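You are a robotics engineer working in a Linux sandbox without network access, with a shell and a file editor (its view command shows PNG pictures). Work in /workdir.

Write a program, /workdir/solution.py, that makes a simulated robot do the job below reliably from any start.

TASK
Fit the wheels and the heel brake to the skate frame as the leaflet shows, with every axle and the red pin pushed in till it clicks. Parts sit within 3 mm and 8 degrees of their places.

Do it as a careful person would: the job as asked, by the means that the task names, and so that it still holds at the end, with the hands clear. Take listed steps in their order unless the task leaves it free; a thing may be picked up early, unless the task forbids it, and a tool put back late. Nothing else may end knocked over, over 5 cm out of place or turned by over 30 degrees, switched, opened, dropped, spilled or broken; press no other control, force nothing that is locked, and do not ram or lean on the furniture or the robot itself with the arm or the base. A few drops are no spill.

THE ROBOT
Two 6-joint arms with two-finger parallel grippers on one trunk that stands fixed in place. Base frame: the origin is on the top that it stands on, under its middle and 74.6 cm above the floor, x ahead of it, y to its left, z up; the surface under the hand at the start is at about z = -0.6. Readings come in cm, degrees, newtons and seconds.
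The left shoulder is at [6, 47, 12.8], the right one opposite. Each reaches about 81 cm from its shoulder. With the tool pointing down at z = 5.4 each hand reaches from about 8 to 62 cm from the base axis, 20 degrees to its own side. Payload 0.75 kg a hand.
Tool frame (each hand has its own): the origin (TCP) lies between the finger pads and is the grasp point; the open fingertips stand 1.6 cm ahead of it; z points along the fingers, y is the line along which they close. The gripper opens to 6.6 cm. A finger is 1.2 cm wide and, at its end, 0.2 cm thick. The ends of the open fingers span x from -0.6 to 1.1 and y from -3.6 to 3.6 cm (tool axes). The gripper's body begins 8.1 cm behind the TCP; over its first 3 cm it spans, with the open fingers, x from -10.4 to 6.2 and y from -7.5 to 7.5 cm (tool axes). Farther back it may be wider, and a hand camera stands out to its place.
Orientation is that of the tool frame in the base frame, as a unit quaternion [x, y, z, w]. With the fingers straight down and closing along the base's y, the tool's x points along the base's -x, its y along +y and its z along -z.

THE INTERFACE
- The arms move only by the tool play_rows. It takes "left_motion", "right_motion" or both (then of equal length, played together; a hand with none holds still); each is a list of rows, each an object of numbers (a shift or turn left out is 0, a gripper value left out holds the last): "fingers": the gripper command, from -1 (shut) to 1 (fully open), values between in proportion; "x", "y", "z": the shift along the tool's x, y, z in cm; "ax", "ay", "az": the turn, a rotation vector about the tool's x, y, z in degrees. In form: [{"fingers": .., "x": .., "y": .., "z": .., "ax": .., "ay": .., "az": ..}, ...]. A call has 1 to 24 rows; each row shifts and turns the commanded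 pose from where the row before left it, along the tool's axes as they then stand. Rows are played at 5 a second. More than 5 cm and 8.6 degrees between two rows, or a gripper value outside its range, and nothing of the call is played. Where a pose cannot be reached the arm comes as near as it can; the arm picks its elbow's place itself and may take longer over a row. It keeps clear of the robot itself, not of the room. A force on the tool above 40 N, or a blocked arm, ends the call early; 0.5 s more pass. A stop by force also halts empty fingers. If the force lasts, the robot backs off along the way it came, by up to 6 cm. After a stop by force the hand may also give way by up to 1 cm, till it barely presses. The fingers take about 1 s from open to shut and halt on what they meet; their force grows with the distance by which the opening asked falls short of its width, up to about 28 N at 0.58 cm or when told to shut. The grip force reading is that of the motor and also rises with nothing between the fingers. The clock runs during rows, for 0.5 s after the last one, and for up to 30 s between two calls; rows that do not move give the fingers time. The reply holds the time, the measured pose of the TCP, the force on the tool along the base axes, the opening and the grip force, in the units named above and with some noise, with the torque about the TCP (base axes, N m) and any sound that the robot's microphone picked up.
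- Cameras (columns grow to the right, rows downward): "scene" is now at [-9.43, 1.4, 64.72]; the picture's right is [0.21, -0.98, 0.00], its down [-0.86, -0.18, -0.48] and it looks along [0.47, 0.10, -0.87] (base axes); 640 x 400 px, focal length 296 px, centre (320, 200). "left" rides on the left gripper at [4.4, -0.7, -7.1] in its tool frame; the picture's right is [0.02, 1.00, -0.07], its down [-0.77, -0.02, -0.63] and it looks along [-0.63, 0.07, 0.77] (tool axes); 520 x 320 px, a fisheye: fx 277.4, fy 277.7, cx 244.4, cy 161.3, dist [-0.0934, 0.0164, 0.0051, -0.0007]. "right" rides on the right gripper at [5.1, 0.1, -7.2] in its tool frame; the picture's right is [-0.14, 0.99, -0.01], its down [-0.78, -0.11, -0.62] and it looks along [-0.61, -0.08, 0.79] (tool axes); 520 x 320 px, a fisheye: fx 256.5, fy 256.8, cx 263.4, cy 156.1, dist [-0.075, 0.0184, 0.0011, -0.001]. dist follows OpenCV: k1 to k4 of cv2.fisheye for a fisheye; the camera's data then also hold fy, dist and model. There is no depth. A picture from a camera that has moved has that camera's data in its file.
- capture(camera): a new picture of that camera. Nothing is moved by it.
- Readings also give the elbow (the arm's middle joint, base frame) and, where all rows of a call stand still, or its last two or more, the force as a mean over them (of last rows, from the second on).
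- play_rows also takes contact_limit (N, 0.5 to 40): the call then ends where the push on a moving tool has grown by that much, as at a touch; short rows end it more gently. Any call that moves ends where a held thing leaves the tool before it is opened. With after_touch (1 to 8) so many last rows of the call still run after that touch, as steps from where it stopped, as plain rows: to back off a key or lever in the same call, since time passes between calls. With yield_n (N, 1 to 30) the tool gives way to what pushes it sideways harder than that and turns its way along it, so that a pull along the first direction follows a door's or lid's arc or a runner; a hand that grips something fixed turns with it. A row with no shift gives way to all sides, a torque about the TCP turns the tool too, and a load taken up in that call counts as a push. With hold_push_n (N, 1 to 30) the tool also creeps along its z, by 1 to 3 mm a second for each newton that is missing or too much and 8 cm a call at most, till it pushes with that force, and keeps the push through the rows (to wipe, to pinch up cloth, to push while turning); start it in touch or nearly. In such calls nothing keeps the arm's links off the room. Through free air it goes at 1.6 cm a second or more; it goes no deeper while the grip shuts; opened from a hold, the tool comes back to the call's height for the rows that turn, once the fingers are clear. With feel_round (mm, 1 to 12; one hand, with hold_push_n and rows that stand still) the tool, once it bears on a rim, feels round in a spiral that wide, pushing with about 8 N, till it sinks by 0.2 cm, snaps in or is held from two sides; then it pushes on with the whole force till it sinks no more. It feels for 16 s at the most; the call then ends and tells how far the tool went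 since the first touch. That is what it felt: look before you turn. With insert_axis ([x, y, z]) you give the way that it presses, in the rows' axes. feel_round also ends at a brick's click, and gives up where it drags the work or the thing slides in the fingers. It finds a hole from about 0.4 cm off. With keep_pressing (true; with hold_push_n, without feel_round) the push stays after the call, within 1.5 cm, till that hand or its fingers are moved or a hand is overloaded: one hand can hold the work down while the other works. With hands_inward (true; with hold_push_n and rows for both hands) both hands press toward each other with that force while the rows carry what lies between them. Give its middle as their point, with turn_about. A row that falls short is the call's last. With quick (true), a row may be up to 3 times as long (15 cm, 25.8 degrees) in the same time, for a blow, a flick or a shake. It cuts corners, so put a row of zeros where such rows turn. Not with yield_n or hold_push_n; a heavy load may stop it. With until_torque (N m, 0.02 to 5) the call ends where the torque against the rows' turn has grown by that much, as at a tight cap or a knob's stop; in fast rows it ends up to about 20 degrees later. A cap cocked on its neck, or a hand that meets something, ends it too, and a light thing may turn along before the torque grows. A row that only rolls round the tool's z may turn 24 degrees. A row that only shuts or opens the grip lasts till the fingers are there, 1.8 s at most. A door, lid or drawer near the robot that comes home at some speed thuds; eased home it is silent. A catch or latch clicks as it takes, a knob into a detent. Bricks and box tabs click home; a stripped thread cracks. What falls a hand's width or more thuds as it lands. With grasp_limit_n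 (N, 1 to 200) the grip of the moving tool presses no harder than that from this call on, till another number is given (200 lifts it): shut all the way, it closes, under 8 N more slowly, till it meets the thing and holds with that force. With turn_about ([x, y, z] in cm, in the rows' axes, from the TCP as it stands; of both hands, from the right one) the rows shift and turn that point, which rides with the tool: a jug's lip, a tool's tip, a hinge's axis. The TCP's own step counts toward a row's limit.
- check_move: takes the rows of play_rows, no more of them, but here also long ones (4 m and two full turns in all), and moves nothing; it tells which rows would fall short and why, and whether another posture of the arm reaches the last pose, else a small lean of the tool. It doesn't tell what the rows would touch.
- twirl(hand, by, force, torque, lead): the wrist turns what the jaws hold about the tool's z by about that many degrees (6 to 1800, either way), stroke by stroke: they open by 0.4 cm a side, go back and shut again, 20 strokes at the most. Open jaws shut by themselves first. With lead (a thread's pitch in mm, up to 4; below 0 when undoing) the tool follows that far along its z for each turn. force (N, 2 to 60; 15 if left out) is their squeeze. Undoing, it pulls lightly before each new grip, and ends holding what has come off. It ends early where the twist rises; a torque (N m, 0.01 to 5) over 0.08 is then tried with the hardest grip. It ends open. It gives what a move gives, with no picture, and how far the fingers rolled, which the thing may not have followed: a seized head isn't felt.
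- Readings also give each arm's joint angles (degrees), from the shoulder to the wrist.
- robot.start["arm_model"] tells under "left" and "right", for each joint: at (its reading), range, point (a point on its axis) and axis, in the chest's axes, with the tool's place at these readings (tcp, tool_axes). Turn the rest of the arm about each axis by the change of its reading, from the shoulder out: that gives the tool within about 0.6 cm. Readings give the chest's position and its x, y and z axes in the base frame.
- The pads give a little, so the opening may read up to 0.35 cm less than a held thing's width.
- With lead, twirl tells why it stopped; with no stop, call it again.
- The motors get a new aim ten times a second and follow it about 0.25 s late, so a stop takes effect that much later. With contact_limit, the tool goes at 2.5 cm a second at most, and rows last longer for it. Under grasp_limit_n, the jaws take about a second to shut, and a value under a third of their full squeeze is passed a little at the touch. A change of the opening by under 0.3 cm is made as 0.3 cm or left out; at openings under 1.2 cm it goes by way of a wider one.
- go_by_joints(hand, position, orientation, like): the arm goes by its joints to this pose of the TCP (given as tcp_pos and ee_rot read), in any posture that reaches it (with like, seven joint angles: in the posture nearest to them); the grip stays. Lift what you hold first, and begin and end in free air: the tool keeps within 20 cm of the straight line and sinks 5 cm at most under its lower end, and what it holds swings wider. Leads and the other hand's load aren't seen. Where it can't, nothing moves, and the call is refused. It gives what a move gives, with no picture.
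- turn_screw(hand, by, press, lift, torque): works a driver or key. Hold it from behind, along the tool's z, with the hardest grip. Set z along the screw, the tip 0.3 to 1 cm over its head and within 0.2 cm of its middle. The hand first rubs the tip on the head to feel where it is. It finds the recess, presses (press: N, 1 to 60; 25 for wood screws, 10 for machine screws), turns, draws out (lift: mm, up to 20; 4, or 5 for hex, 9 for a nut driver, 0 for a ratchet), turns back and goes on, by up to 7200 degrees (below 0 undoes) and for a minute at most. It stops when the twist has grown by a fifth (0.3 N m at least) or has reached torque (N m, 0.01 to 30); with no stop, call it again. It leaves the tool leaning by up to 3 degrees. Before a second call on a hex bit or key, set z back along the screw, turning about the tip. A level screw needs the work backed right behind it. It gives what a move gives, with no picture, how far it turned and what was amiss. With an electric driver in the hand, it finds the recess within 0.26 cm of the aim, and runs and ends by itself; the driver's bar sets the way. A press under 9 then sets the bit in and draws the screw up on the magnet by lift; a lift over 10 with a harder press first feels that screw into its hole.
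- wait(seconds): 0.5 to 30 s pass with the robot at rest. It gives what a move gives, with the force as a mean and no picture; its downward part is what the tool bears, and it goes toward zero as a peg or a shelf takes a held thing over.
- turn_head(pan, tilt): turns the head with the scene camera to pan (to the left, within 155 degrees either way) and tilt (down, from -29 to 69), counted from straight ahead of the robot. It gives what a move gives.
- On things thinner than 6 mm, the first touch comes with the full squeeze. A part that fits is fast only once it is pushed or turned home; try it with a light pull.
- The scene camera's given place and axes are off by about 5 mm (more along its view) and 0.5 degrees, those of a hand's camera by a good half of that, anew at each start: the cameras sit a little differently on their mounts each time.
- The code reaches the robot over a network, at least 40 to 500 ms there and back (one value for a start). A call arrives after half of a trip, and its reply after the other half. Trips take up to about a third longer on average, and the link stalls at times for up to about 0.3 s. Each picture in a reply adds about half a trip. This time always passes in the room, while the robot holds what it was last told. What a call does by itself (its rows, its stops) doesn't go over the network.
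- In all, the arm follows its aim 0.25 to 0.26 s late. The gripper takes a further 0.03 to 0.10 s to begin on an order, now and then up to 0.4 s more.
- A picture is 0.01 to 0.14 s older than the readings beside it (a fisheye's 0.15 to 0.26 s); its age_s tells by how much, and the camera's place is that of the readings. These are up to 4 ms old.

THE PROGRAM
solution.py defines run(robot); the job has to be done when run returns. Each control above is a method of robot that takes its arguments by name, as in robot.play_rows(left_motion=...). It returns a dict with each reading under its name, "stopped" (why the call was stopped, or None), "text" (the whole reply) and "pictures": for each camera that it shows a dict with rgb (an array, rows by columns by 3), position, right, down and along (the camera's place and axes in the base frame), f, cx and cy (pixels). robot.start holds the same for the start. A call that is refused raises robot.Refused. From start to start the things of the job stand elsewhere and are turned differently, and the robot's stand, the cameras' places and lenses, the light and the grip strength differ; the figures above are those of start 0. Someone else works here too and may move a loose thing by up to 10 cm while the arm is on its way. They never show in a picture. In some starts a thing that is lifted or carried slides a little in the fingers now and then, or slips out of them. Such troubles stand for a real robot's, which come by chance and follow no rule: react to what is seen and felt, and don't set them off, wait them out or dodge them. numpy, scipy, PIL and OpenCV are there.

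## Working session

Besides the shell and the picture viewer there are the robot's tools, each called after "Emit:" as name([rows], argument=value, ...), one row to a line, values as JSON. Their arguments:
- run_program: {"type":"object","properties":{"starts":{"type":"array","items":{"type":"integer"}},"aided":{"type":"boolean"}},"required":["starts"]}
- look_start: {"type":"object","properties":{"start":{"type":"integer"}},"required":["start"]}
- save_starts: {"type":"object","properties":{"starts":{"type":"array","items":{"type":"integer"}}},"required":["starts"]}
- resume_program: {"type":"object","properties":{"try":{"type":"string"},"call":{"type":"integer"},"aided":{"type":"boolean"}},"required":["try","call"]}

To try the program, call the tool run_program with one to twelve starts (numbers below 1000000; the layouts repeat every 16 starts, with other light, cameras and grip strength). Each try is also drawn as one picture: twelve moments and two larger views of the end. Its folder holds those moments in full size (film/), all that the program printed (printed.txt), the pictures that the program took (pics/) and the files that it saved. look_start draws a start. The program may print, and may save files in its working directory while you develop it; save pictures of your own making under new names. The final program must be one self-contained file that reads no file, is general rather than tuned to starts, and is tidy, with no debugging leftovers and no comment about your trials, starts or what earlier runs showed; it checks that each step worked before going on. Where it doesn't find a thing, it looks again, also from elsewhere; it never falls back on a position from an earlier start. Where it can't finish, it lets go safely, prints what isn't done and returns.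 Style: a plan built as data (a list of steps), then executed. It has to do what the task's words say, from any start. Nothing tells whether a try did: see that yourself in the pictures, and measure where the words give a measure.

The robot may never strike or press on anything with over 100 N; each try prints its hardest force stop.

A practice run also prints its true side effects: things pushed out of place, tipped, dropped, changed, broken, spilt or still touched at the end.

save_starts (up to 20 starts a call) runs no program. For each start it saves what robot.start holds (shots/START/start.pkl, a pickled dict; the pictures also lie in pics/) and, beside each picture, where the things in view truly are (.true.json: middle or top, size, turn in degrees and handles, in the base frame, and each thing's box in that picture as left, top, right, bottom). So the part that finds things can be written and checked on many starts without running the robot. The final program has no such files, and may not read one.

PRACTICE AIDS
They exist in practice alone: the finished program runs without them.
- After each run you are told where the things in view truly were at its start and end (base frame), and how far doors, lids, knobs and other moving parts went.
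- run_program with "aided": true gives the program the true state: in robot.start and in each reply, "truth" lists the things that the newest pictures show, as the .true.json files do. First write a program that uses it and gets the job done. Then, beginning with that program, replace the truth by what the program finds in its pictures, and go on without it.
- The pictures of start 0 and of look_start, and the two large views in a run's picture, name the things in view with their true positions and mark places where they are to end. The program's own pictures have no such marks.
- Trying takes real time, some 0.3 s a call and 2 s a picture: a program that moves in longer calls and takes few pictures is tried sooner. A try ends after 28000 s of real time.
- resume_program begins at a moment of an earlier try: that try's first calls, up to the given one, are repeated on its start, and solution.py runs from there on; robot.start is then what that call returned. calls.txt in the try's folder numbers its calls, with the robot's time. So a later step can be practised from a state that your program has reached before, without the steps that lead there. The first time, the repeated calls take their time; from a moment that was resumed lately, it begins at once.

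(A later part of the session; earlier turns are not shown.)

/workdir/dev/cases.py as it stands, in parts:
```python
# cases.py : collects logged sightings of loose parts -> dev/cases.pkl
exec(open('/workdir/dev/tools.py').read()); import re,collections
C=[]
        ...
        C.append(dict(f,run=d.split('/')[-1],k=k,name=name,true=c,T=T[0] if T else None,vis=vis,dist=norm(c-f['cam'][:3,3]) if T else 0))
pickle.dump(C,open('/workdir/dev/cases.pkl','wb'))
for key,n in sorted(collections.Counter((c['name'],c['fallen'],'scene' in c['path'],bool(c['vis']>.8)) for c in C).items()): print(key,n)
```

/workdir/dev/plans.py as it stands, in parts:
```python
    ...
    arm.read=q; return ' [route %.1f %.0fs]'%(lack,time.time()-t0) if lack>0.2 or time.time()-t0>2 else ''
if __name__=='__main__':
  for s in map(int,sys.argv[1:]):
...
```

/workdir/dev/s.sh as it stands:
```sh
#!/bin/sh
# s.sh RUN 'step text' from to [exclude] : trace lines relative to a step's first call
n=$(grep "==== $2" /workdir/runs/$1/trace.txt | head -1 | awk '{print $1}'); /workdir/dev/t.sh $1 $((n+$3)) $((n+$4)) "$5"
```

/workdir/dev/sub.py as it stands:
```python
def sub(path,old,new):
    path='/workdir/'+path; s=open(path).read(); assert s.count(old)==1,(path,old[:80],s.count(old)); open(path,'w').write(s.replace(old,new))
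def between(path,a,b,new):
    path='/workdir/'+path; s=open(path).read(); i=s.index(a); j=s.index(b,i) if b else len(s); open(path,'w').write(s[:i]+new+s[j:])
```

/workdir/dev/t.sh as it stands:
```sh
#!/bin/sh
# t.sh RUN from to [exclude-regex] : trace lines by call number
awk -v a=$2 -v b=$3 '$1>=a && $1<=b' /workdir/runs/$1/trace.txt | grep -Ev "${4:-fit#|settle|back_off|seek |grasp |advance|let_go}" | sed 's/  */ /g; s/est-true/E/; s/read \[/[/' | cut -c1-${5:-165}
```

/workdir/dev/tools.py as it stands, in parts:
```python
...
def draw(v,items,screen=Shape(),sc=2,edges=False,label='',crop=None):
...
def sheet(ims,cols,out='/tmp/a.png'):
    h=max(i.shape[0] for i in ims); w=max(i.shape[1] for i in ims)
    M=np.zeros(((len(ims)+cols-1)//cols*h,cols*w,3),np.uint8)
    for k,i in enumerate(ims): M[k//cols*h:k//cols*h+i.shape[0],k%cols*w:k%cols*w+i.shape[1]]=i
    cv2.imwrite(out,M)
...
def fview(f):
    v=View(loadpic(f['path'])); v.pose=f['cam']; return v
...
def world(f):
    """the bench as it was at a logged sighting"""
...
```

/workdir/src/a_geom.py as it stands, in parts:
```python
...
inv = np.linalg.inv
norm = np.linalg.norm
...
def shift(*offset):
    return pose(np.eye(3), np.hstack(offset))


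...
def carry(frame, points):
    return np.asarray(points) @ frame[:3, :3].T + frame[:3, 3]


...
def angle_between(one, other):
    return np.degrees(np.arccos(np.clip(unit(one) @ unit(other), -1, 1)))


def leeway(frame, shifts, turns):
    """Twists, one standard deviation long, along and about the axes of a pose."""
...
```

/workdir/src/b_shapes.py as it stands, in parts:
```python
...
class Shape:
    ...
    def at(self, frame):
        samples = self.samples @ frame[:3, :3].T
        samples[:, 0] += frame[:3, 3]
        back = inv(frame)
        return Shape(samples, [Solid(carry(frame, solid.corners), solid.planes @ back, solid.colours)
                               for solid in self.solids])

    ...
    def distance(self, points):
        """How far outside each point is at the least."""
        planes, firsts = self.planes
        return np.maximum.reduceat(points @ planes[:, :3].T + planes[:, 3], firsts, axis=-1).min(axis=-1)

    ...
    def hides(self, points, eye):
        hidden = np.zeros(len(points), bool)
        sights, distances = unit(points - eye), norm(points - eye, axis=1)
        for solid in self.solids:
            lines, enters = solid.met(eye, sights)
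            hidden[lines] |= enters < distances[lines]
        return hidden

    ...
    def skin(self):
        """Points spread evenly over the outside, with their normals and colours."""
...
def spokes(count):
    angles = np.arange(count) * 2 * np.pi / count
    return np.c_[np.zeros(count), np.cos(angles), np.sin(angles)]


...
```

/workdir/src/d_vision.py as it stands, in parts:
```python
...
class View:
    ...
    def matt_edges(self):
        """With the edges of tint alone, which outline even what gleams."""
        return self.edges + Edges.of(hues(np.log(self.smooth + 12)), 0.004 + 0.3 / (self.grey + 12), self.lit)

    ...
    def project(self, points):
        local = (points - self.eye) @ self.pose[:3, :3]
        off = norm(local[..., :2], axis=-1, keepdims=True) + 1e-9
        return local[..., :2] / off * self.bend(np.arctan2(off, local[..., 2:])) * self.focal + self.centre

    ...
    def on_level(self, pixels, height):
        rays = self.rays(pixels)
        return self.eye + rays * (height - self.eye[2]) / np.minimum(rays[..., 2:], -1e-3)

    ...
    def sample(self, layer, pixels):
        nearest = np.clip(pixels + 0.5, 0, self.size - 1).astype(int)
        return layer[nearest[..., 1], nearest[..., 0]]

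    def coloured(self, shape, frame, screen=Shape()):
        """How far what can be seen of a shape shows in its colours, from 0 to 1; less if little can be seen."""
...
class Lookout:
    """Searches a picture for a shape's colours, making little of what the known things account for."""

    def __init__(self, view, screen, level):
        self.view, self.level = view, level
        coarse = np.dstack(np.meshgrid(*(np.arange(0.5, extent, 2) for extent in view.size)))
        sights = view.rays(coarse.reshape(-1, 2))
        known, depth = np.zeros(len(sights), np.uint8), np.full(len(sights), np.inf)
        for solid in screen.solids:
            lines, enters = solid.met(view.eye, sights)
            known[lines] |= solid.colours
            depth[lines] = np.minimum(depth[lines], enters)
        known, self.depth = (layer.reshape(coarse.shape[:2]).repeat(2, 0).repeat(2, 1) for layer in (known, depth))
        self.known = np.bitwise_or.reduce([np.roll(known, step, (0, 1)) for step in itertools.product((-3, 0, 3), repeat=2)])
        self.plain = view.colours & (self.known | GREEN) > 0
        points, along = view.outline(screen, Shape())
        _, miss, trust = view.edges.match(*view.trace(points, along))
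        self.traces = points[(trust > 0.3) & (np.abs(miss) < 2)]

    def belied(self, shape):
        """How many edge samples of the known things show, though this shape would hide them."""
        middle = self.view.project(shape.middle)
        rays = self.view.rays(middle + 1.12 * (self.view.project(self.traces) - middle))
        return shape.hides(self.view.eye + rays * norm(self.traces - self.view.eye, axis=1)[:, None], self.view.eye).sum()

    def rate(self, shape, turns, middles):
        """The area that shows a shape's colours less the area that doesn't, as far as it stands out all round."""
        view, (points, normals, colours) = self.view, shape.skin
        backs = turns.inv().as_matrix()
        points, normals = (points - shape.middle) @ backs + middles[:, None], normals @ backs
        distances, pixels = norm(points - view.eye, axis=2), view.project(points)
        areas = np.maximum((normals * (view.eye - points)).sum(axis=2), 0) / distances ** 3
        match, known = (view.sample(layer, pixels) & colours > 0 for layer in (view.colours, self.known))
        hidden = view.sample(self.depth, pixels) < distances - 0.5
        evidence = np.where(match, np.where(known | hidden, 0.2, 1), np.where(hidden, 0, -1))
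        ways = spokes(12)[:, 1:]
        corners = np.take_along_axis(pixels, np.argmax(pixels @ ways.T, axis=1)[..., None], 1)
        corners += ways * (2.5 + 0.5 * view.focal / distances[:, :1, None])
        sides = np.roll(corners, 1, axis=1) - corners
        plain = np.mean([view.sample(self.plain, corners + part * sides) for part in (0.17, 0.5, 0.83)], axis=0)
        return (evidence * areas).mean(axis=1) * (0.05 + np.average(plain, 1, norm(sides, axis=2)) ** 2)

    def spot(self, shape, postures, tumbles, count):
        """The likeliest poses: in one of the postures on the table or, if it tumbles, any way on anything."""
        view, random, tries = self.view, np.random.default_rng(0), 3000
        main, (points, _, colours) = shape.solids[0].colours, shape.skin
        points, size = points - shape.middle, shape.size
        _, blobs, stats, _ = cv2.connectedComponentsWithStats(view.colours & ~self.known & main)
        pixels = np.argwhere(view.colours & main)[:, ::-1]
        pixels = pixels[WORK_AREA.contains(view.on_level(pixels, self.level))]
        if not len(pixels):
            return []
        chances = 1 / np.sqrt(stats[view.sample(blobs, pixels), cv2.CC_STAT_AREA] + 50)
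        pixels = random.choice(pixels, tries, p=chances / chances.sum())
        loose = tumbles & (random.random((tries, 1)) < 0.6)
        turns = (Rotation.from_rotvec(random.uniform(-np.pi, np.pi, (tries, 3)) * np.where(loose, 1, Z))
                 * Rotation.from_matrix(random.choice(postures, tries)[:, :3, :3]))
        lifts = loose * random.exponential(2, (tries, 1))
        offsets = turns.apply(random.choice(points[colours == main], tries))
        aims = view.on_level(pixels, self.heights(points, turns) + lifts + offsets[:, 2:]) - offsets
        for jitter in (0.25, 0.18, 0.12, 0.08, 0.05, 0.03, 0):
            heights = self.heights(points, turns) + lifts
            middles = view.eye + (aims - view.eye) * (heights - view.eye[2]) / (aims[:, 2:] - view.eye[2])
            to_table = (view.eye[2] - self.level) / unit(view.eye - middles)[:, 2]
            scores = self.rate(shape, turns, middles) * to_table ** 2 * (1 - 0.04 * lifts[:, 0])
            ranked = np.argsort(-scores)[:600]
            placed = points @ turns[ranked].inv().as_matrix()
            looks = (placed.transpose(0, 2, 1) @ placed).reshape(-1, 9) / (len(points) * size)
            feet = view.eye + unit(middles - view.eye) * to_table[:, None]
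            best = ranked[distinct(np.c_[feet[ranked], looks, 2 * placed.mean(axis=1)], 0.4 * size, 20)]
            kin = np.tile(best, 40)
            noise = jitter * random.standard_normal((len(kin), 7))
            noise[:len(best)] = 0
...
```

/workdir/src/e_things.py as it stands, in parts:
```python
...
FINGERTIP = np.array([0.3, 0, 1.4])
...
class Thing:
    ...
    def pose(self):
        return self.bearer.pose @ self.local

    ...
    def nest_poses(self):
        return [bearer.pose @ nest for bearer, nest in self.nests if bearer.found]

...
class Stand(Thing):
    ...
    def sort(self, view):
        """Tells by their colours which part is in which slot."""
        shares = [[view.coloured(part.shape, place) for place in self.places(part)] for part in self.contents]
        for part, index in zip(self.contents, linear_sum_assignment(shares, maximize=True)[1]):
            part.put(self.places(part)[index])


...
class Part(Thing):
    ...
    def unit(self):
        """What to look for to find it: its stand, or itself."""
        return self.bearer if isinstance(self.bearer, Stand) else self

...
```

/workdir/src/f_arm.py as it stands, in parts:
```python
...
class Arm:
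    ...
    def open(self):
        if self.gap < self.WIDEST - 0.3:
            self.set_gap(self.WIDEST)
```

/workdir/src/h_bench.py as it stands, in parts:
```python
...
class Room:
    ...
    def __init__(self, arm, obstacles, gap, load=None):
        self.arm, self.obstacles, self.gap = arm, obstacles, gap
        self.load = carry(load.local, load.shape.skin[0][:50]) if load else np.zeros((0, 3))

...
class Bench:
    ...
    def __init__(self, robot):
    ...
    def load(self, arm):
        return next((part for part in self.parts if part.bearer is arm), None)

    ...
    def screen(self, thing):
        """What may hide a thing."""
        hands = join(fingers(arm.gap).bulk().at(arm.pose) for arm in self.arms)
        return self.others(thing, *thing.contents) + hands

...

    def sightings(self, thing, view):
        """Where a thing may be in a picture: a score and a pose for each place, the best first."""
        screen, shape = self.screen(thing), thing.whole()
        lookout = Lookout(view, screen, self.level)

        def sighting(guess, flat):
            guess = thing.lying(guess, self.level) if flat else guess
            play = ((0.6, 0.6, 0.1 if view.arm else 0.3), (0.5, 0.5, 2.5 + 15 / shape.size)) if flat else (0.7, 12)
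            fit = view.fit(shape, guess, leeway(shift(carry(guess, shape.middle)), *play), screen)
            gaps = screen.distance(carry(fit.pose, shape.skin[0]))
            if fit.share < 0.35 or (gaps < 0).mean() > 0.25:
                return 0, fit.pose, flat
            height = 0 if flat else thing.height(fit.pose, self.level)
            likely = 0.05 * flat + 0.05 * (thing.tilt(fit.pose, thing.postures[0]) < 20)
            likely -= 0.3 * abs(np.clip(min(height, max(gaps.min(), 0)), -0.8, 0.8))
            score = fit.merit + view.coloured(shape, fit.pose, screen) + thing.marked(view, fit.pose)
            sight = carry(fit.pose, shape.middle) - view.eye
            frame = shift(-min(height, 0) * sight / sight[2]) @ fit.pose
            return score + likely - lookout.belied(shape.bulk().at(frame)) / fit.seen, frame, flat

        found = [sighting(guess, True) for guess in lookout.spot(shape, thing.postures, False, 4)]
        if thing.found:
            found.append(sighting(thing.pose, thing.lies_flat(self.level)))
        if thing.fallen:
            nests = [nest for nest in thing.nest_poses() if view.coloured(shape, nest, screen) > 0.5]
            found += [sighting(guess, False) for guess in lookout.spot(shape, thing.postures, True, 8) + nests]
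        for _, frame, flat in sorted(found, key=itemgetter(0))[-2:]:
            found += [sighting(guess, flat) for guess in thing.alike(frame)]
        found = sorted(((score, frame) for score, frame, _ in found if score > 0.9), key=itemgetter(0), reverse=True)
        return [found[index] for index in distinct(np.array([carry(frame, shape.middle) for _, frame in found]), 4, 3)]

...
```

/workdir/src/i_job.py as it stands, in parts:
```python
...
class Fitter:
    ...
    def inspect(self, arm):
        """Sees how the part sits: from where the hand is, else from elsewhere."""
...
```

```bash
cd /workdir && cat > dev/bench.py <<'E'
# bench.py tag names... : sightings on the logged cases; prints hits and scores
import os; os.environ['OMP_NUM_THREADS']=os.environ['OPENBLAS_NUM_THREADS']='1'
exec(open('/workdir/dev/tools.py').read()); import collections,multiprocessing,inspect
cv2.setNumThreads(1)
C=pickle.load(open('/workdir/dev/cases.pkl','rb')); n=collections.Counter(); use=[]
for c in C:
    sc='scene' in c['path']; kind='scene' if sc else 'near' if c['vis']>.8 and c['dist']<32 else 'far' if c['vis']>.8 else 'none'
    key=(c['run'],c['name'],kind,c['fallen'],tuple((c['true']//2).astype(int)) if c['T'] else 0); n[key]+=1; c['kind']=kind
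    if any(a in c['name'] for a in sys.argv[2:]) and n[key]<=((4 if kind in('near','none') else 2) if c['fallen'] else 1): use.append(c)
def one(c):
    b,t=world(c); v=fview(c); t0=time.process_time()
    if c['kind']!='scene':
        v.arm=b.arms['right' in c['path']]; ray=unit(carry(v.arm.pose,FINGERTIP+.5*X)-v.eye); near=v.eye+20*ray
    else: near=c['true']+np.array([5,5,0]) if c['fallen'] and c['T'] else None
    S=b.sightings(t,v,near) if 'near' in inspect.signature(b.sightings).parameters else b.sightings(t,v); good=bad=0
    for s,p in S:
        ok=False
        if c['T']:
            d=carry(p,t.shape.middle)-c['true']; u=unit(c['true']-v.eye); d-=.6*u*(d@u); a=angle_between(p[:3,0],Z)
            here=norm(d)<(1.3 if c['kind']=='near' else 2.8); ok=here and (c['kind']!='near' or min(abs(a-c['T']['tilt']),abs(180-a-c['T']['tilt']))<13)
        if ok: good=max(good,s)
        else: bad=max(bad,s)
    return good,bad,time.process_time()-t0,S
if __name__=='__main__':
    with multiprocessing.Pool(2) as P: Rz=P.map(one,use,1)
    pickle.dump({(c['run'],c['k']):r for c,r in zip(use,Rz)},open('/tmp/bench_%s.pkl'%sys.argv[1],'wb'))
    for name in sorted({c['name'] for c in use}):
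        for kind in ('near','far','scene','none'):
            r=[(c,x) for c,x in zip(use,Rz) if c['name']==name and c['kind']==kind]
            if not r: continue
            g=np.array([x[0] for c,x in r]); f=np.array([x[1] for c,x in r]); hit=g>f
            print('%-12s %-5s %2d/%2d low %s false %s %.1fs'%(name,kind,hit.sum(),len(r),np.sort(g[hit])[:4],np.sort(f)[::-1][:4],np.mean([x[2] for c,x in r])),*['%s:%d'%(c['run'].replace('start',''),c['k']) for c,x in r if x[0]<=x[1] and kind=='near'])
E
time python dev/bench.py old axle pin wheel
```

```text
black axle   near   4/10 low [1.24 1.48 1.49 1.69] false [1.52 1.34 1.26 1.25] 1.4s 027_10:309 027_10:324 027_10:340 027_10:341 027_6:279 027_6:287
black axle   far    2/ 4 low [1.43 1.51] false [0 0 0 0] 1.5s
black axle   scene  2/ 5 low [1.52 1.64] false [1.42 1.41 1.38 1.29] 1.5s
black axle   none   0/12 low [] false [1.57 1.56 1.51 1.4 ] 1.5s
gold axle    near  19/20 low [1.53 1.55 1.56 1.56] false [1.66 1.22 1.13 1.  ] 1.3s 024_6:132
gold axle    far    0/ 6 low [] false [1.06 1.01 0.   0.  ] 1.1s
gold axle    scene  3/ 6 low [1.48 1.52 1.55] false [0 0 0 0] 1.1s
gold axle    none   0/12 low [] false [1.45 1.17 0.94 0.  ] 1.2s
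orange wheel near  25/26 low [1.36 1.39 1.4  1.44] false [0.92 0.   0.   0.  ] 1.7s 027_13:65
orange wheel far    2/ 2 low [1.3  1.65] false [0.93 0.  ] 1.6s
orange wheel scene  9/ 9 low [1.21 1.21 1.27 1.31] false [0 0 0 0] 1.6s
orange wheel none   4/15 low [1.38 1.5  1.74 2.01] false [0.96 0.   0.   0.  ] 1.1s
red pin      near   7/ 7 low [1.6  1.63 1.68 1.71] false [1.18 1.1  0.   0.  ] 1.5s
red pin      scene  1/ 1 low [1.56] false [0] 1.4s
red pin      none   0/ 1 low [] false [0] 1.3s
white wheel  near  40/40 low [1.61 1.67 1.68 1.73] false [1.56 1.54 1.52 1.43] 1.9s
white wheel  far    5/ 5 low [1.92 1.94 1.96 1.98] false [1.52 1.48 1.41 1.12] 2.4s
white wheel  scene  4/ 5 low [1.89 1.98 2.   2.06] false [1.32 1.23 1.1  0.  ] 2.1s
white wheel  none   2/ 8 low [1.75 1.81] false [1.67 1.66 1.51 1.08] 1.3s
real	2m55.695s
user	5m8.891s
sys	0m26.575s
```

```bash
cd /workdir && cat > dev/case.py <<'E'
# case.py tag run:k ... : crops round the true place with the bench result's best pose
exec(open('/workdir/dev/tools.py').read())
C={(c['run'],c['k']):c for c in pickle.load(open('/workdir/dev/cases.pkl','rb'))}; Rz=pickle.load(open('/tmp/bench_%s.pkl'%sys.argv[1],'rb')); ims=[]
for a in sys.argv[2:]:
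    r,k=a.split(':'); key=(r.replace('_','_start'),int(k)); c=C[key]; b,t=world(c); v=fview(c); S=Rz[key][3]
    ims.append(draw(v,[t.shape.at(p) for s,p in S[:2]],b.screen(t),2,crop=(v.project(c['true']),140,140),label='%s %s'%(a,np.round([s for s,p in S[:2]],2))))
sheet(ims,4)
E
python - <<'E'
import pickle
R=pickle.load(open('/tmp/bench_old.pkl','rb')); C={(c['run'],c['k']):c for c in pickle.load(open('/workdir/dev/cases.pkl','rb'))}
print([(k,round(C[k]['dist'])) for k,r in R.items() if C[k]['name']=='gold axle' and C[k]['vis']>.8 and r[0]<=r[1]])
E
python dev/case.py old 027_10:324 027_10:340 027_10:341 027_6:279 027_6:287 024_6:132 027_13:65 027_6:278
```

```text
[(('020_start12', 162), 74), (('020_start12', 164), 74), (('020_start12', 169), 40), (('020_start12', 182), 41), (('020_start5', 227), 32), (('020_start5', 228), 45), (('024_start6', 127), 71), (('024_start6', 132), 28), (('024_start6', 137), 37), (('024_start6', 152), 46)]
```

View /tmp/a.png

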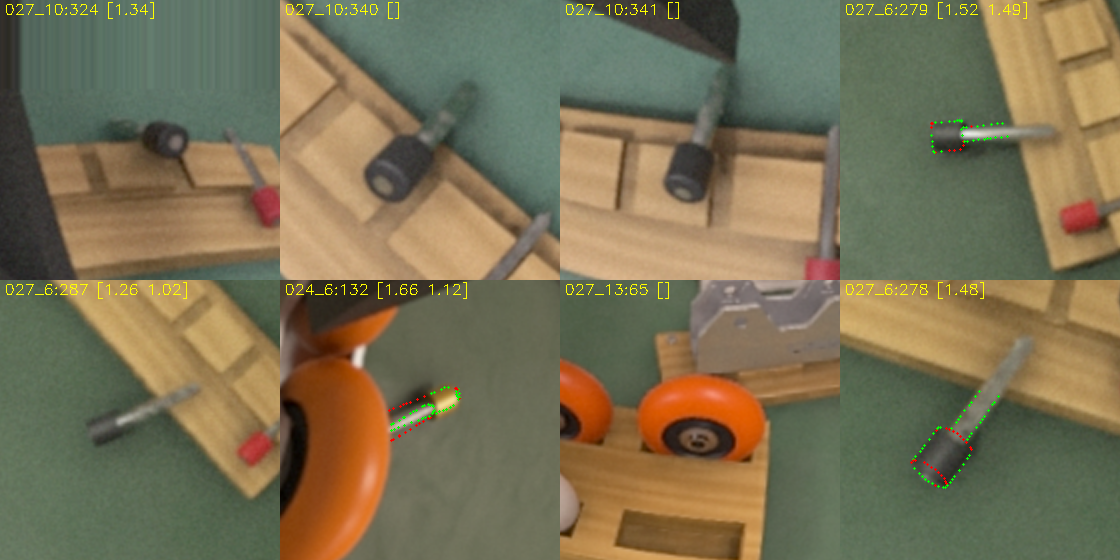

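```bash
cd /workdir && dev/s.sh 027_start13 'orange wheel into place 3' 10 90 'settle|back_off|fit#|feel|slide|locate|check|advance|grasp|seek|let_go|travel' | head -16 | cut -c1-150; cat > /tmp/q.py <<'E'
exec(open('/workdir/dev/tools.py').read())
C={(c['run'],c['k']):c for c in pickle.load(open('/workdir/dev/cases.pkl','rb'))}; c=C['027_start13',65]; b,t=world(c); v=fview(c); scr=b.screen(t); sh=t.shape
print(c['true'],[(p.name,p.middle) for p in b.parts if p.found and 'wheel' in p.name])
for n in t.nest_poses()[:4]:
    fit=v.fit(sh,n,leeway(n,.7,12),scr); print(n[:3,3],v.coloured(sh,n,scr),fit.share,fit.pose[:3,3],(scr.distance(carry(fit.pose,sh.skin[0]))<0).mean())
E
python /tmp/q.py
```

```text
 61 FORCED DROP row 12 of 18
 63 set_gap: 0.00 -> 0.00 (25 N)
 63 TROUBLE forced drop
 68 sightings: #55 orange wheel 1.85 at 24.65 10.06 0.76 up 1.00 -0.00 0.00 
 70 sightings: #56 orange wheel 1.97 at 24.41 10.09 0.81 up 1.00 0.00 0.00 
 70 choose: cost 48 left [24.4 10.1 0.8] tilt pick 40 place 54 width 1.2 to [30.1 24.9 3.9] up [-0. -0. 1.]
 82 set_gap: 0.00 -> 1.13 (33 N)
 84 set_down []
 94 sightings: #64 orange wheel 1.79 at 30.16 24.74 3.59 up 0.02 0.07 -1.00 E 0.69 -0.40 0.19 yaw 0.1 tilt 90/89
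 96 sightings: #65 orange wheel []
 99 sightings: #67 orange wheel 1.21 at 29.23 24.08 4.88 up -0.09 -0.83 0.55 E -0.17 -1.14 1.48 yaw -1.0 tilt 90/95
 101 sightings: #69 orange wheel 1.31 at 29.64 24.45 4.00 up 0.03 -0.91 0.42 E 0.21 -0.74 0.59 yaw -1.1 tilt 90/88
 103 sightings: #71 orange wheel 1.41 at 29.73 24.51 3.92 up -0.01 -0.04 1.00 E 0.29 -0.67 0.51 yaw -0.7 tilt 90/91
 105 sightings: #72 orange wheel []
 107 sightings: #73 orange wheel 1.80 1.10 at 30.25 24.66 3.54 up -0.02 -0.01 1.00 E 0.80 -0.48 0.13 yaw -0.3 tilt 90/91
 109 sightings: #74 orange wheel 1.64 at 29.98 24.65 3.42 up -0.02 -0.97 -0.22 E 0.52 -0.51 0.01 yaw -0.4 tilt 90/91
[30.19 24.68  3.7 ] [('white wheel', array([26.78, 35.82,  3.41])), ('orange wheel', array([33.17, 33.56,  3.69])), ('white wheel', array([36.24, -2.78,  5.98])), ('orange wheel', array([30.16, 24.74,  3.59]))]
[33.17 33.56  3.69] 0.7461487261994586 0.910764072662629 [33.13 33.36  3.37] 0.75625
[30.1  24.89  3.64] 0.7951804919452857 0.9695690636892823 [30.02 24.65  3.4 ] 0.28125
[26.78 35.82  3.61] 0.15035070202525122 0.8815781565485885 [26.98 35.78  2.6 ] 0.65625
[23.71 27.15  3.55] 0.09623555458981763 0.4159421948179613 [21.94 27.    2.96] 0.275
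```

```bash
cd /workdir && python - <<'E'
exec(open('dev/sub.py').read())
V='src/d_vision.py'; B='src/h_bench.py'
between(V,'    def rate(self, shape, turns, middles):','        view, random, tries = self.view','''    def apart(self, points):
        """For each set of points, the share of its surroundings that shows just the table and the known things."""
        view, ways = self.view, spokes(12)[:, 1:]
        pixels, distances = view.project(points), norm(points[:, :1] - view.eye, axis=2, keepdims=True)
        corners = np.take_along_axis(pixels, np.argmax(pixels @ ways.T, axis=1)[..., None], 1)
        corners += ways * (2.5 + 0.5 * view.focal / distances)
        sides = np.roll(corners, 1, axis=1) - corners
        plain = np.mean([view.sample(self.plain, corners + part * sides) for part in (0.17, 0.5, 0.83)], axis=0)
        return np.average(plain, 1, norm(sides, axis=2))

    def rate(self, shape, turns, middles):
        """The area that shows a shape's colours less the area that doesn't, as far as it stands apart.

        What gleams may show in any colour, so its outline has to run along edges instead.
        """
        view, (points, normals, colours) = self.view, shape.skin
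        backs = turns.inv().as_matrix()
        points, normals = (points - shape.middle) @ backs + middles[:, None], normals @ backs
        distances, pixels = norm(points - view.eye, axis=2), view.project(points)
        facing = (normals * (view.eye - points)).sum(axis=2) / distances
        match, known = (view.sample(layer, pixels) & colours > 0 for layer in (view.colours, self.known))
        hidden = view.sample(self.depth, pixels) < distances - 0.5
        evidence = np.where(match, np.where(known | hidden, 0.2, 1), np.where(hidden, 0, -1))
        if shape.gleams:
            on_edge = view.sample(view.matt_edges.distances.min(axis=0), pixels) < 2
            outlined = np.average(on_edge, 1, np.exp(-(facing / 0.4) ** 2))
            evidence = np.where(colours == shape.solids[0].colours, evidence, 0.5 + 0.3 * evidence) * outlined[:, None] ** 2
        return (evidence * np.maximum(facing, 0) / distances ** 2).mean(axis=1) * (0.05 + self.apart(points) ** 2)

    def spot(self, shape, postures, tumbles, count):
        """The likeliest poses: in one of the postures on the table or, if it tumbles, any way on anything."""
''')
sub(V,'''    def __init__(self, view, screen, level):
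        self.view, self.level = view, level
''','''    def __init__(self, view, screen, level, expected):
        self.view, self.level, self.expected = view, level, expected
''')
sub(V,'''    def belied(self, shape):''','''    def nearness(self, points):
        """From 1 where the thing is expected down to 0 far from there."""
        return 1 if self.expected is None else 1 / (1 + (norm(points - self.expected, axis=-1) / 15) ** 2)

    def belied(self, shape):''')
sub(V,'''        chances = 1 / np.sqrt(stats[view.sample(blobs, pixels), cv2.CC_STAT_AREA] + 50)
''','''        areas = stats[view.sample(blobs, pixels), cv2.CC_STAT_AREA]
        chances = self.nearness(view.on_level(pixels, self.level)) / np.sqrt(areas + 50)
''')
sub(V,"* to_table ** 2 * (1 - 0.04 * lifts[:, 0])","* to_table ** 2 * (1 - 0.04 * lifts[:, 0]) * (1 + self.nearness(middles))")
sub(B,"def sightings(self, thing, view):","def sightings(self, thing, view, near=None):")
sub(B,"Lookout(view, screen, self.level)","Lookout(view, screen, self.level, near)")
sub(B,"(gaps < 0).mean() > 0.25","(gaps < 0).mean() > 0.4")
sub(B,'''            sight = carry(fit.pose, shape.middle) - view.eye
''','''            sight = carry(fit.pose, shape.middle) - view.eye
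            if thing.fallen:
                likely += min(lookout.apart(carry(fit.pose, [shape.skin[0]]))[0] - 0.75, 0)
                likely += 0.2 * (lookout.nearness(view.eye + sight) - 1)
''')
sub(B,'''            nests = [nest for nest in thing.nest_poses() if view.coloured(shape, nest, screen) > 0.5]
            found += [sighting(guess, False) for guess in lookout.spot(shape, thing.postures, True, 8) + nests]
''','''            guesses = [nest for nest in thing.nest_poses() if view.coloured(shape, nest, screen) > 0.5]
            guesses += [frame for score, frame, _ in found if score > 0.9] + lookout.spot(shape, thing.postures, True, 8)
            found += [sighting(guess, False) for guess in guesses]
''')
E
time python dev/bench.py new axle pin wheel
```

```text
black axle   near   6/10 low [1.09 1.26 1.39 1.43] false [1.52 1.49 1.39 1.02] 1.8s 027_10:309 027_10:324 027_10:340 027_6:287
black axle   far    2/ 4 low [1.4  1.65] false [0 0 0 0] 1.9s
black axle   scene  3/ 5 low [1.46 1.48 1.51] false [1.24 1.16 0.   0.  ] 1.7s
black axle   none   0/12 low [] false [1.59 1.39 1.28 1.09] 1.6s
gold axle    near  19/20 low [1.46 1.49 1.5  1.52] false [1.3  1.28 1.17 1.05] 1.7s 024_6:132
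gold axle    far    0/ 6 low [] false [0 0 0 0] 1.3s
gold axle    scene  2/ 6 low [1.5  1.51] false [0 0 0 0] 1.2s
gold axle    none   0/12 low [] false [1.13 1.02 1.01 0.99] 1.5s
orange wheel near  26/26 low [1.37 1.42 1.53 1.55] false [1.57 0.   0.   0.  ] 2.3s
orange wheel far    2/ 2 low [1.31 1.49] false [0 0] 2.1s
orange wheel scene  9/ 9 low [1.18 1.21 1.26 1.3 ] false [0 0 0 0] 2.0s
orange wheel none   4/15 low [1.14 1.27 1.71 1.98] false [0 0 0 0] 1.5s
red pin      near   7/ 7 low [1.52 1.58 1.68 1.71] false [0 0 0 0] 1.9s
red pin      scene  1/ 1 low [1.53] false [0] 1.6s
red pin      none   0/ 1 low [] false [0] 1.7s
white wheel  near  40/40 low [1.62 1.63 1.65 1.67] false [1.54 1.4  1.38 1.37] 2.5s
white wheel  far    5/ 5 low [1.79 1.81 1.81 1.84] false [1.46 1.4  1.39 1.05] 2.9s
white wheel  scene  4/ 5 low [1.85 1.93 1.95 1.97] false [1.15 0.94 0.   0.  ] 2.4s
white wheel  none   4/ 8 low [1.22 1.39 1.92 1.96] false [1.56 1.49 1.47 0.  ] 1.7s
real	3m40.115s
user	6m34.761s
sys	0m24.028s
```

```bash
cd /workdir && cat > /tmp/q.py <<'E'
exec(open('/workdir/dev/tools.py').read())
C={(c['run'],c['k']):c for c in pickle.load(open('/workdir/dev/cases.pkl','rb'))}; Rz=pickle.load(open('/tmp/bench_new.pkl','rb')); ims=[]
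keys=[('027_start10',k) for k in (309,340,341)]+[('027_start6',287)]+[k for k,r in Rz.items() if C[k]['kind']=='none' and r[1]>1.38][:4]
for key in keys:
    c=C[key]; b,t=world(c); v=fview(c); S=Rz[key][3]; scr=b.screen(t); sh=t.shape; at=c['true']
    if S:
        s,P=S[0]; at=carry(P,sh.middle); fit=v.fit(sh,P,leeway(shift(at),.05,.5),scr); lo=Lookout(v,scr,b.level,None); pts=carry(P,sh.skin[0])
        print(key,t.name,'score %.2f merit %.2f seen %d col %.2f apart %.2f hidden %.2f tilt %.0f'%(s,fit.merit,fit.seen,v.coloured(sh,P,scr),lo.apart(pts[None])[0],scr.hides(pts,v.eye).mean(),angle_between(P[:3,0],Z)),at,c['true'])
    ims.append(draw(v,[sh.at(p) for s,p in S[:1]],scr,2,crop=(v.project(at),140,140),label='%s'%(key,)))
sheet(ims,4)
E
python /tmp/q.py
```

```text
Traceback (most recent call last):
  File "/tmp/q.py", line 3, in <module>
    keys=[('027_start10',k) for k in (309,340,341)]+[('027_start6',287)]+[k for k,r in Rz.items() if C[k]['kind']=='none' and r[1]>1.38][:4]
                                                                                                     ~~~~^^^^^^^^
KeyError: 'kind'
```

View /tmp/a.png

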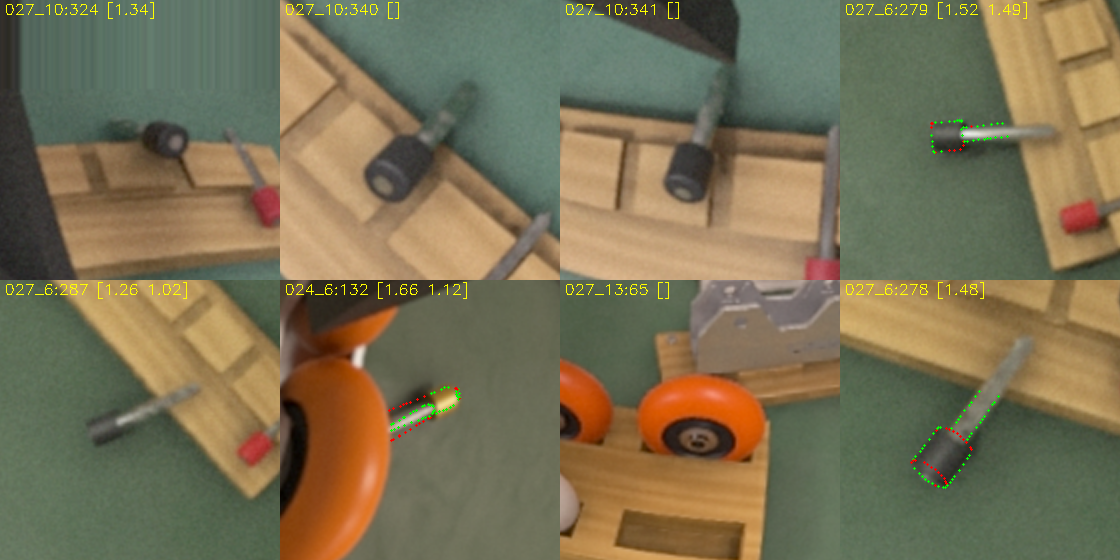

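```bash
cd /workdir && sed -i "s/C\[k\]\['kind'\]=='none'/C[k]['vis']<.8/" /tmp/q.py && rm /tmp/a.png && python /tmp/q.py
```

```text
('027_start10', 309) black axle score 1.52 merit 0.66 seen 38 col 0.89 apart 0.89 hidden 0.36 tilt 18 [ 26.01 -33.8    2.92] [ 28.12 -33.39   1.12]
('027_start10', 340) black axle score 1.02 merit 0.48 seen 46 col 0.67 apart 1.00 hidden 0.01 tilt 16 [ 27.32 -33.89   4.59] [ 28.12 -33.39   1.12]
('027_start10', 341) black axle score 1.26 merit 0.76 seen 63 col 0.65 apart 1.00 hidden 0.18 tilt 112 [ 29.05 -33.45   0.95] [ 28.12 -33.39   1.12]
('027_start6', 287) black axle score 1.49 merit 0.73 seen 18 col 0.92 apart 1.00 hidden 0.58 tilt 60 [ 51.2  -10.51   5.  ] [ 19.33 -24.55   1.24]
('018_start0', 65) white wheel score 1.56 merit 0.66 seen 57 col 0.99 apart 0.80 hidden 0.00 tilt 90 [28.35  1.16  7.32] [52.15 13.32  1.51]
('018_start4', 34) white wheel score 1.49 merit 0.52 seen 51 col 0.99 apart 1.00 hidden 0.24 tilt 93 [31.45 -6.41  5.33] [ 43.42 -11.03   1.43]
('019_start4', 32) white wheel score 1.47 merit 0.48 seen 47 col 0.97 apart 1.00 hidden 0.22 tilt 92 [31.53 -6.25  4.96] [39.33  5.03  1.36]
('027_start13', 295) black axle score 1.59 merit 0.67 seen 55 col 0.97 apart 0.79 hidden 0.47 tilt 73 [50.21 -9.37  8.16] [ 10.39 -22.12   0.  ]
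```

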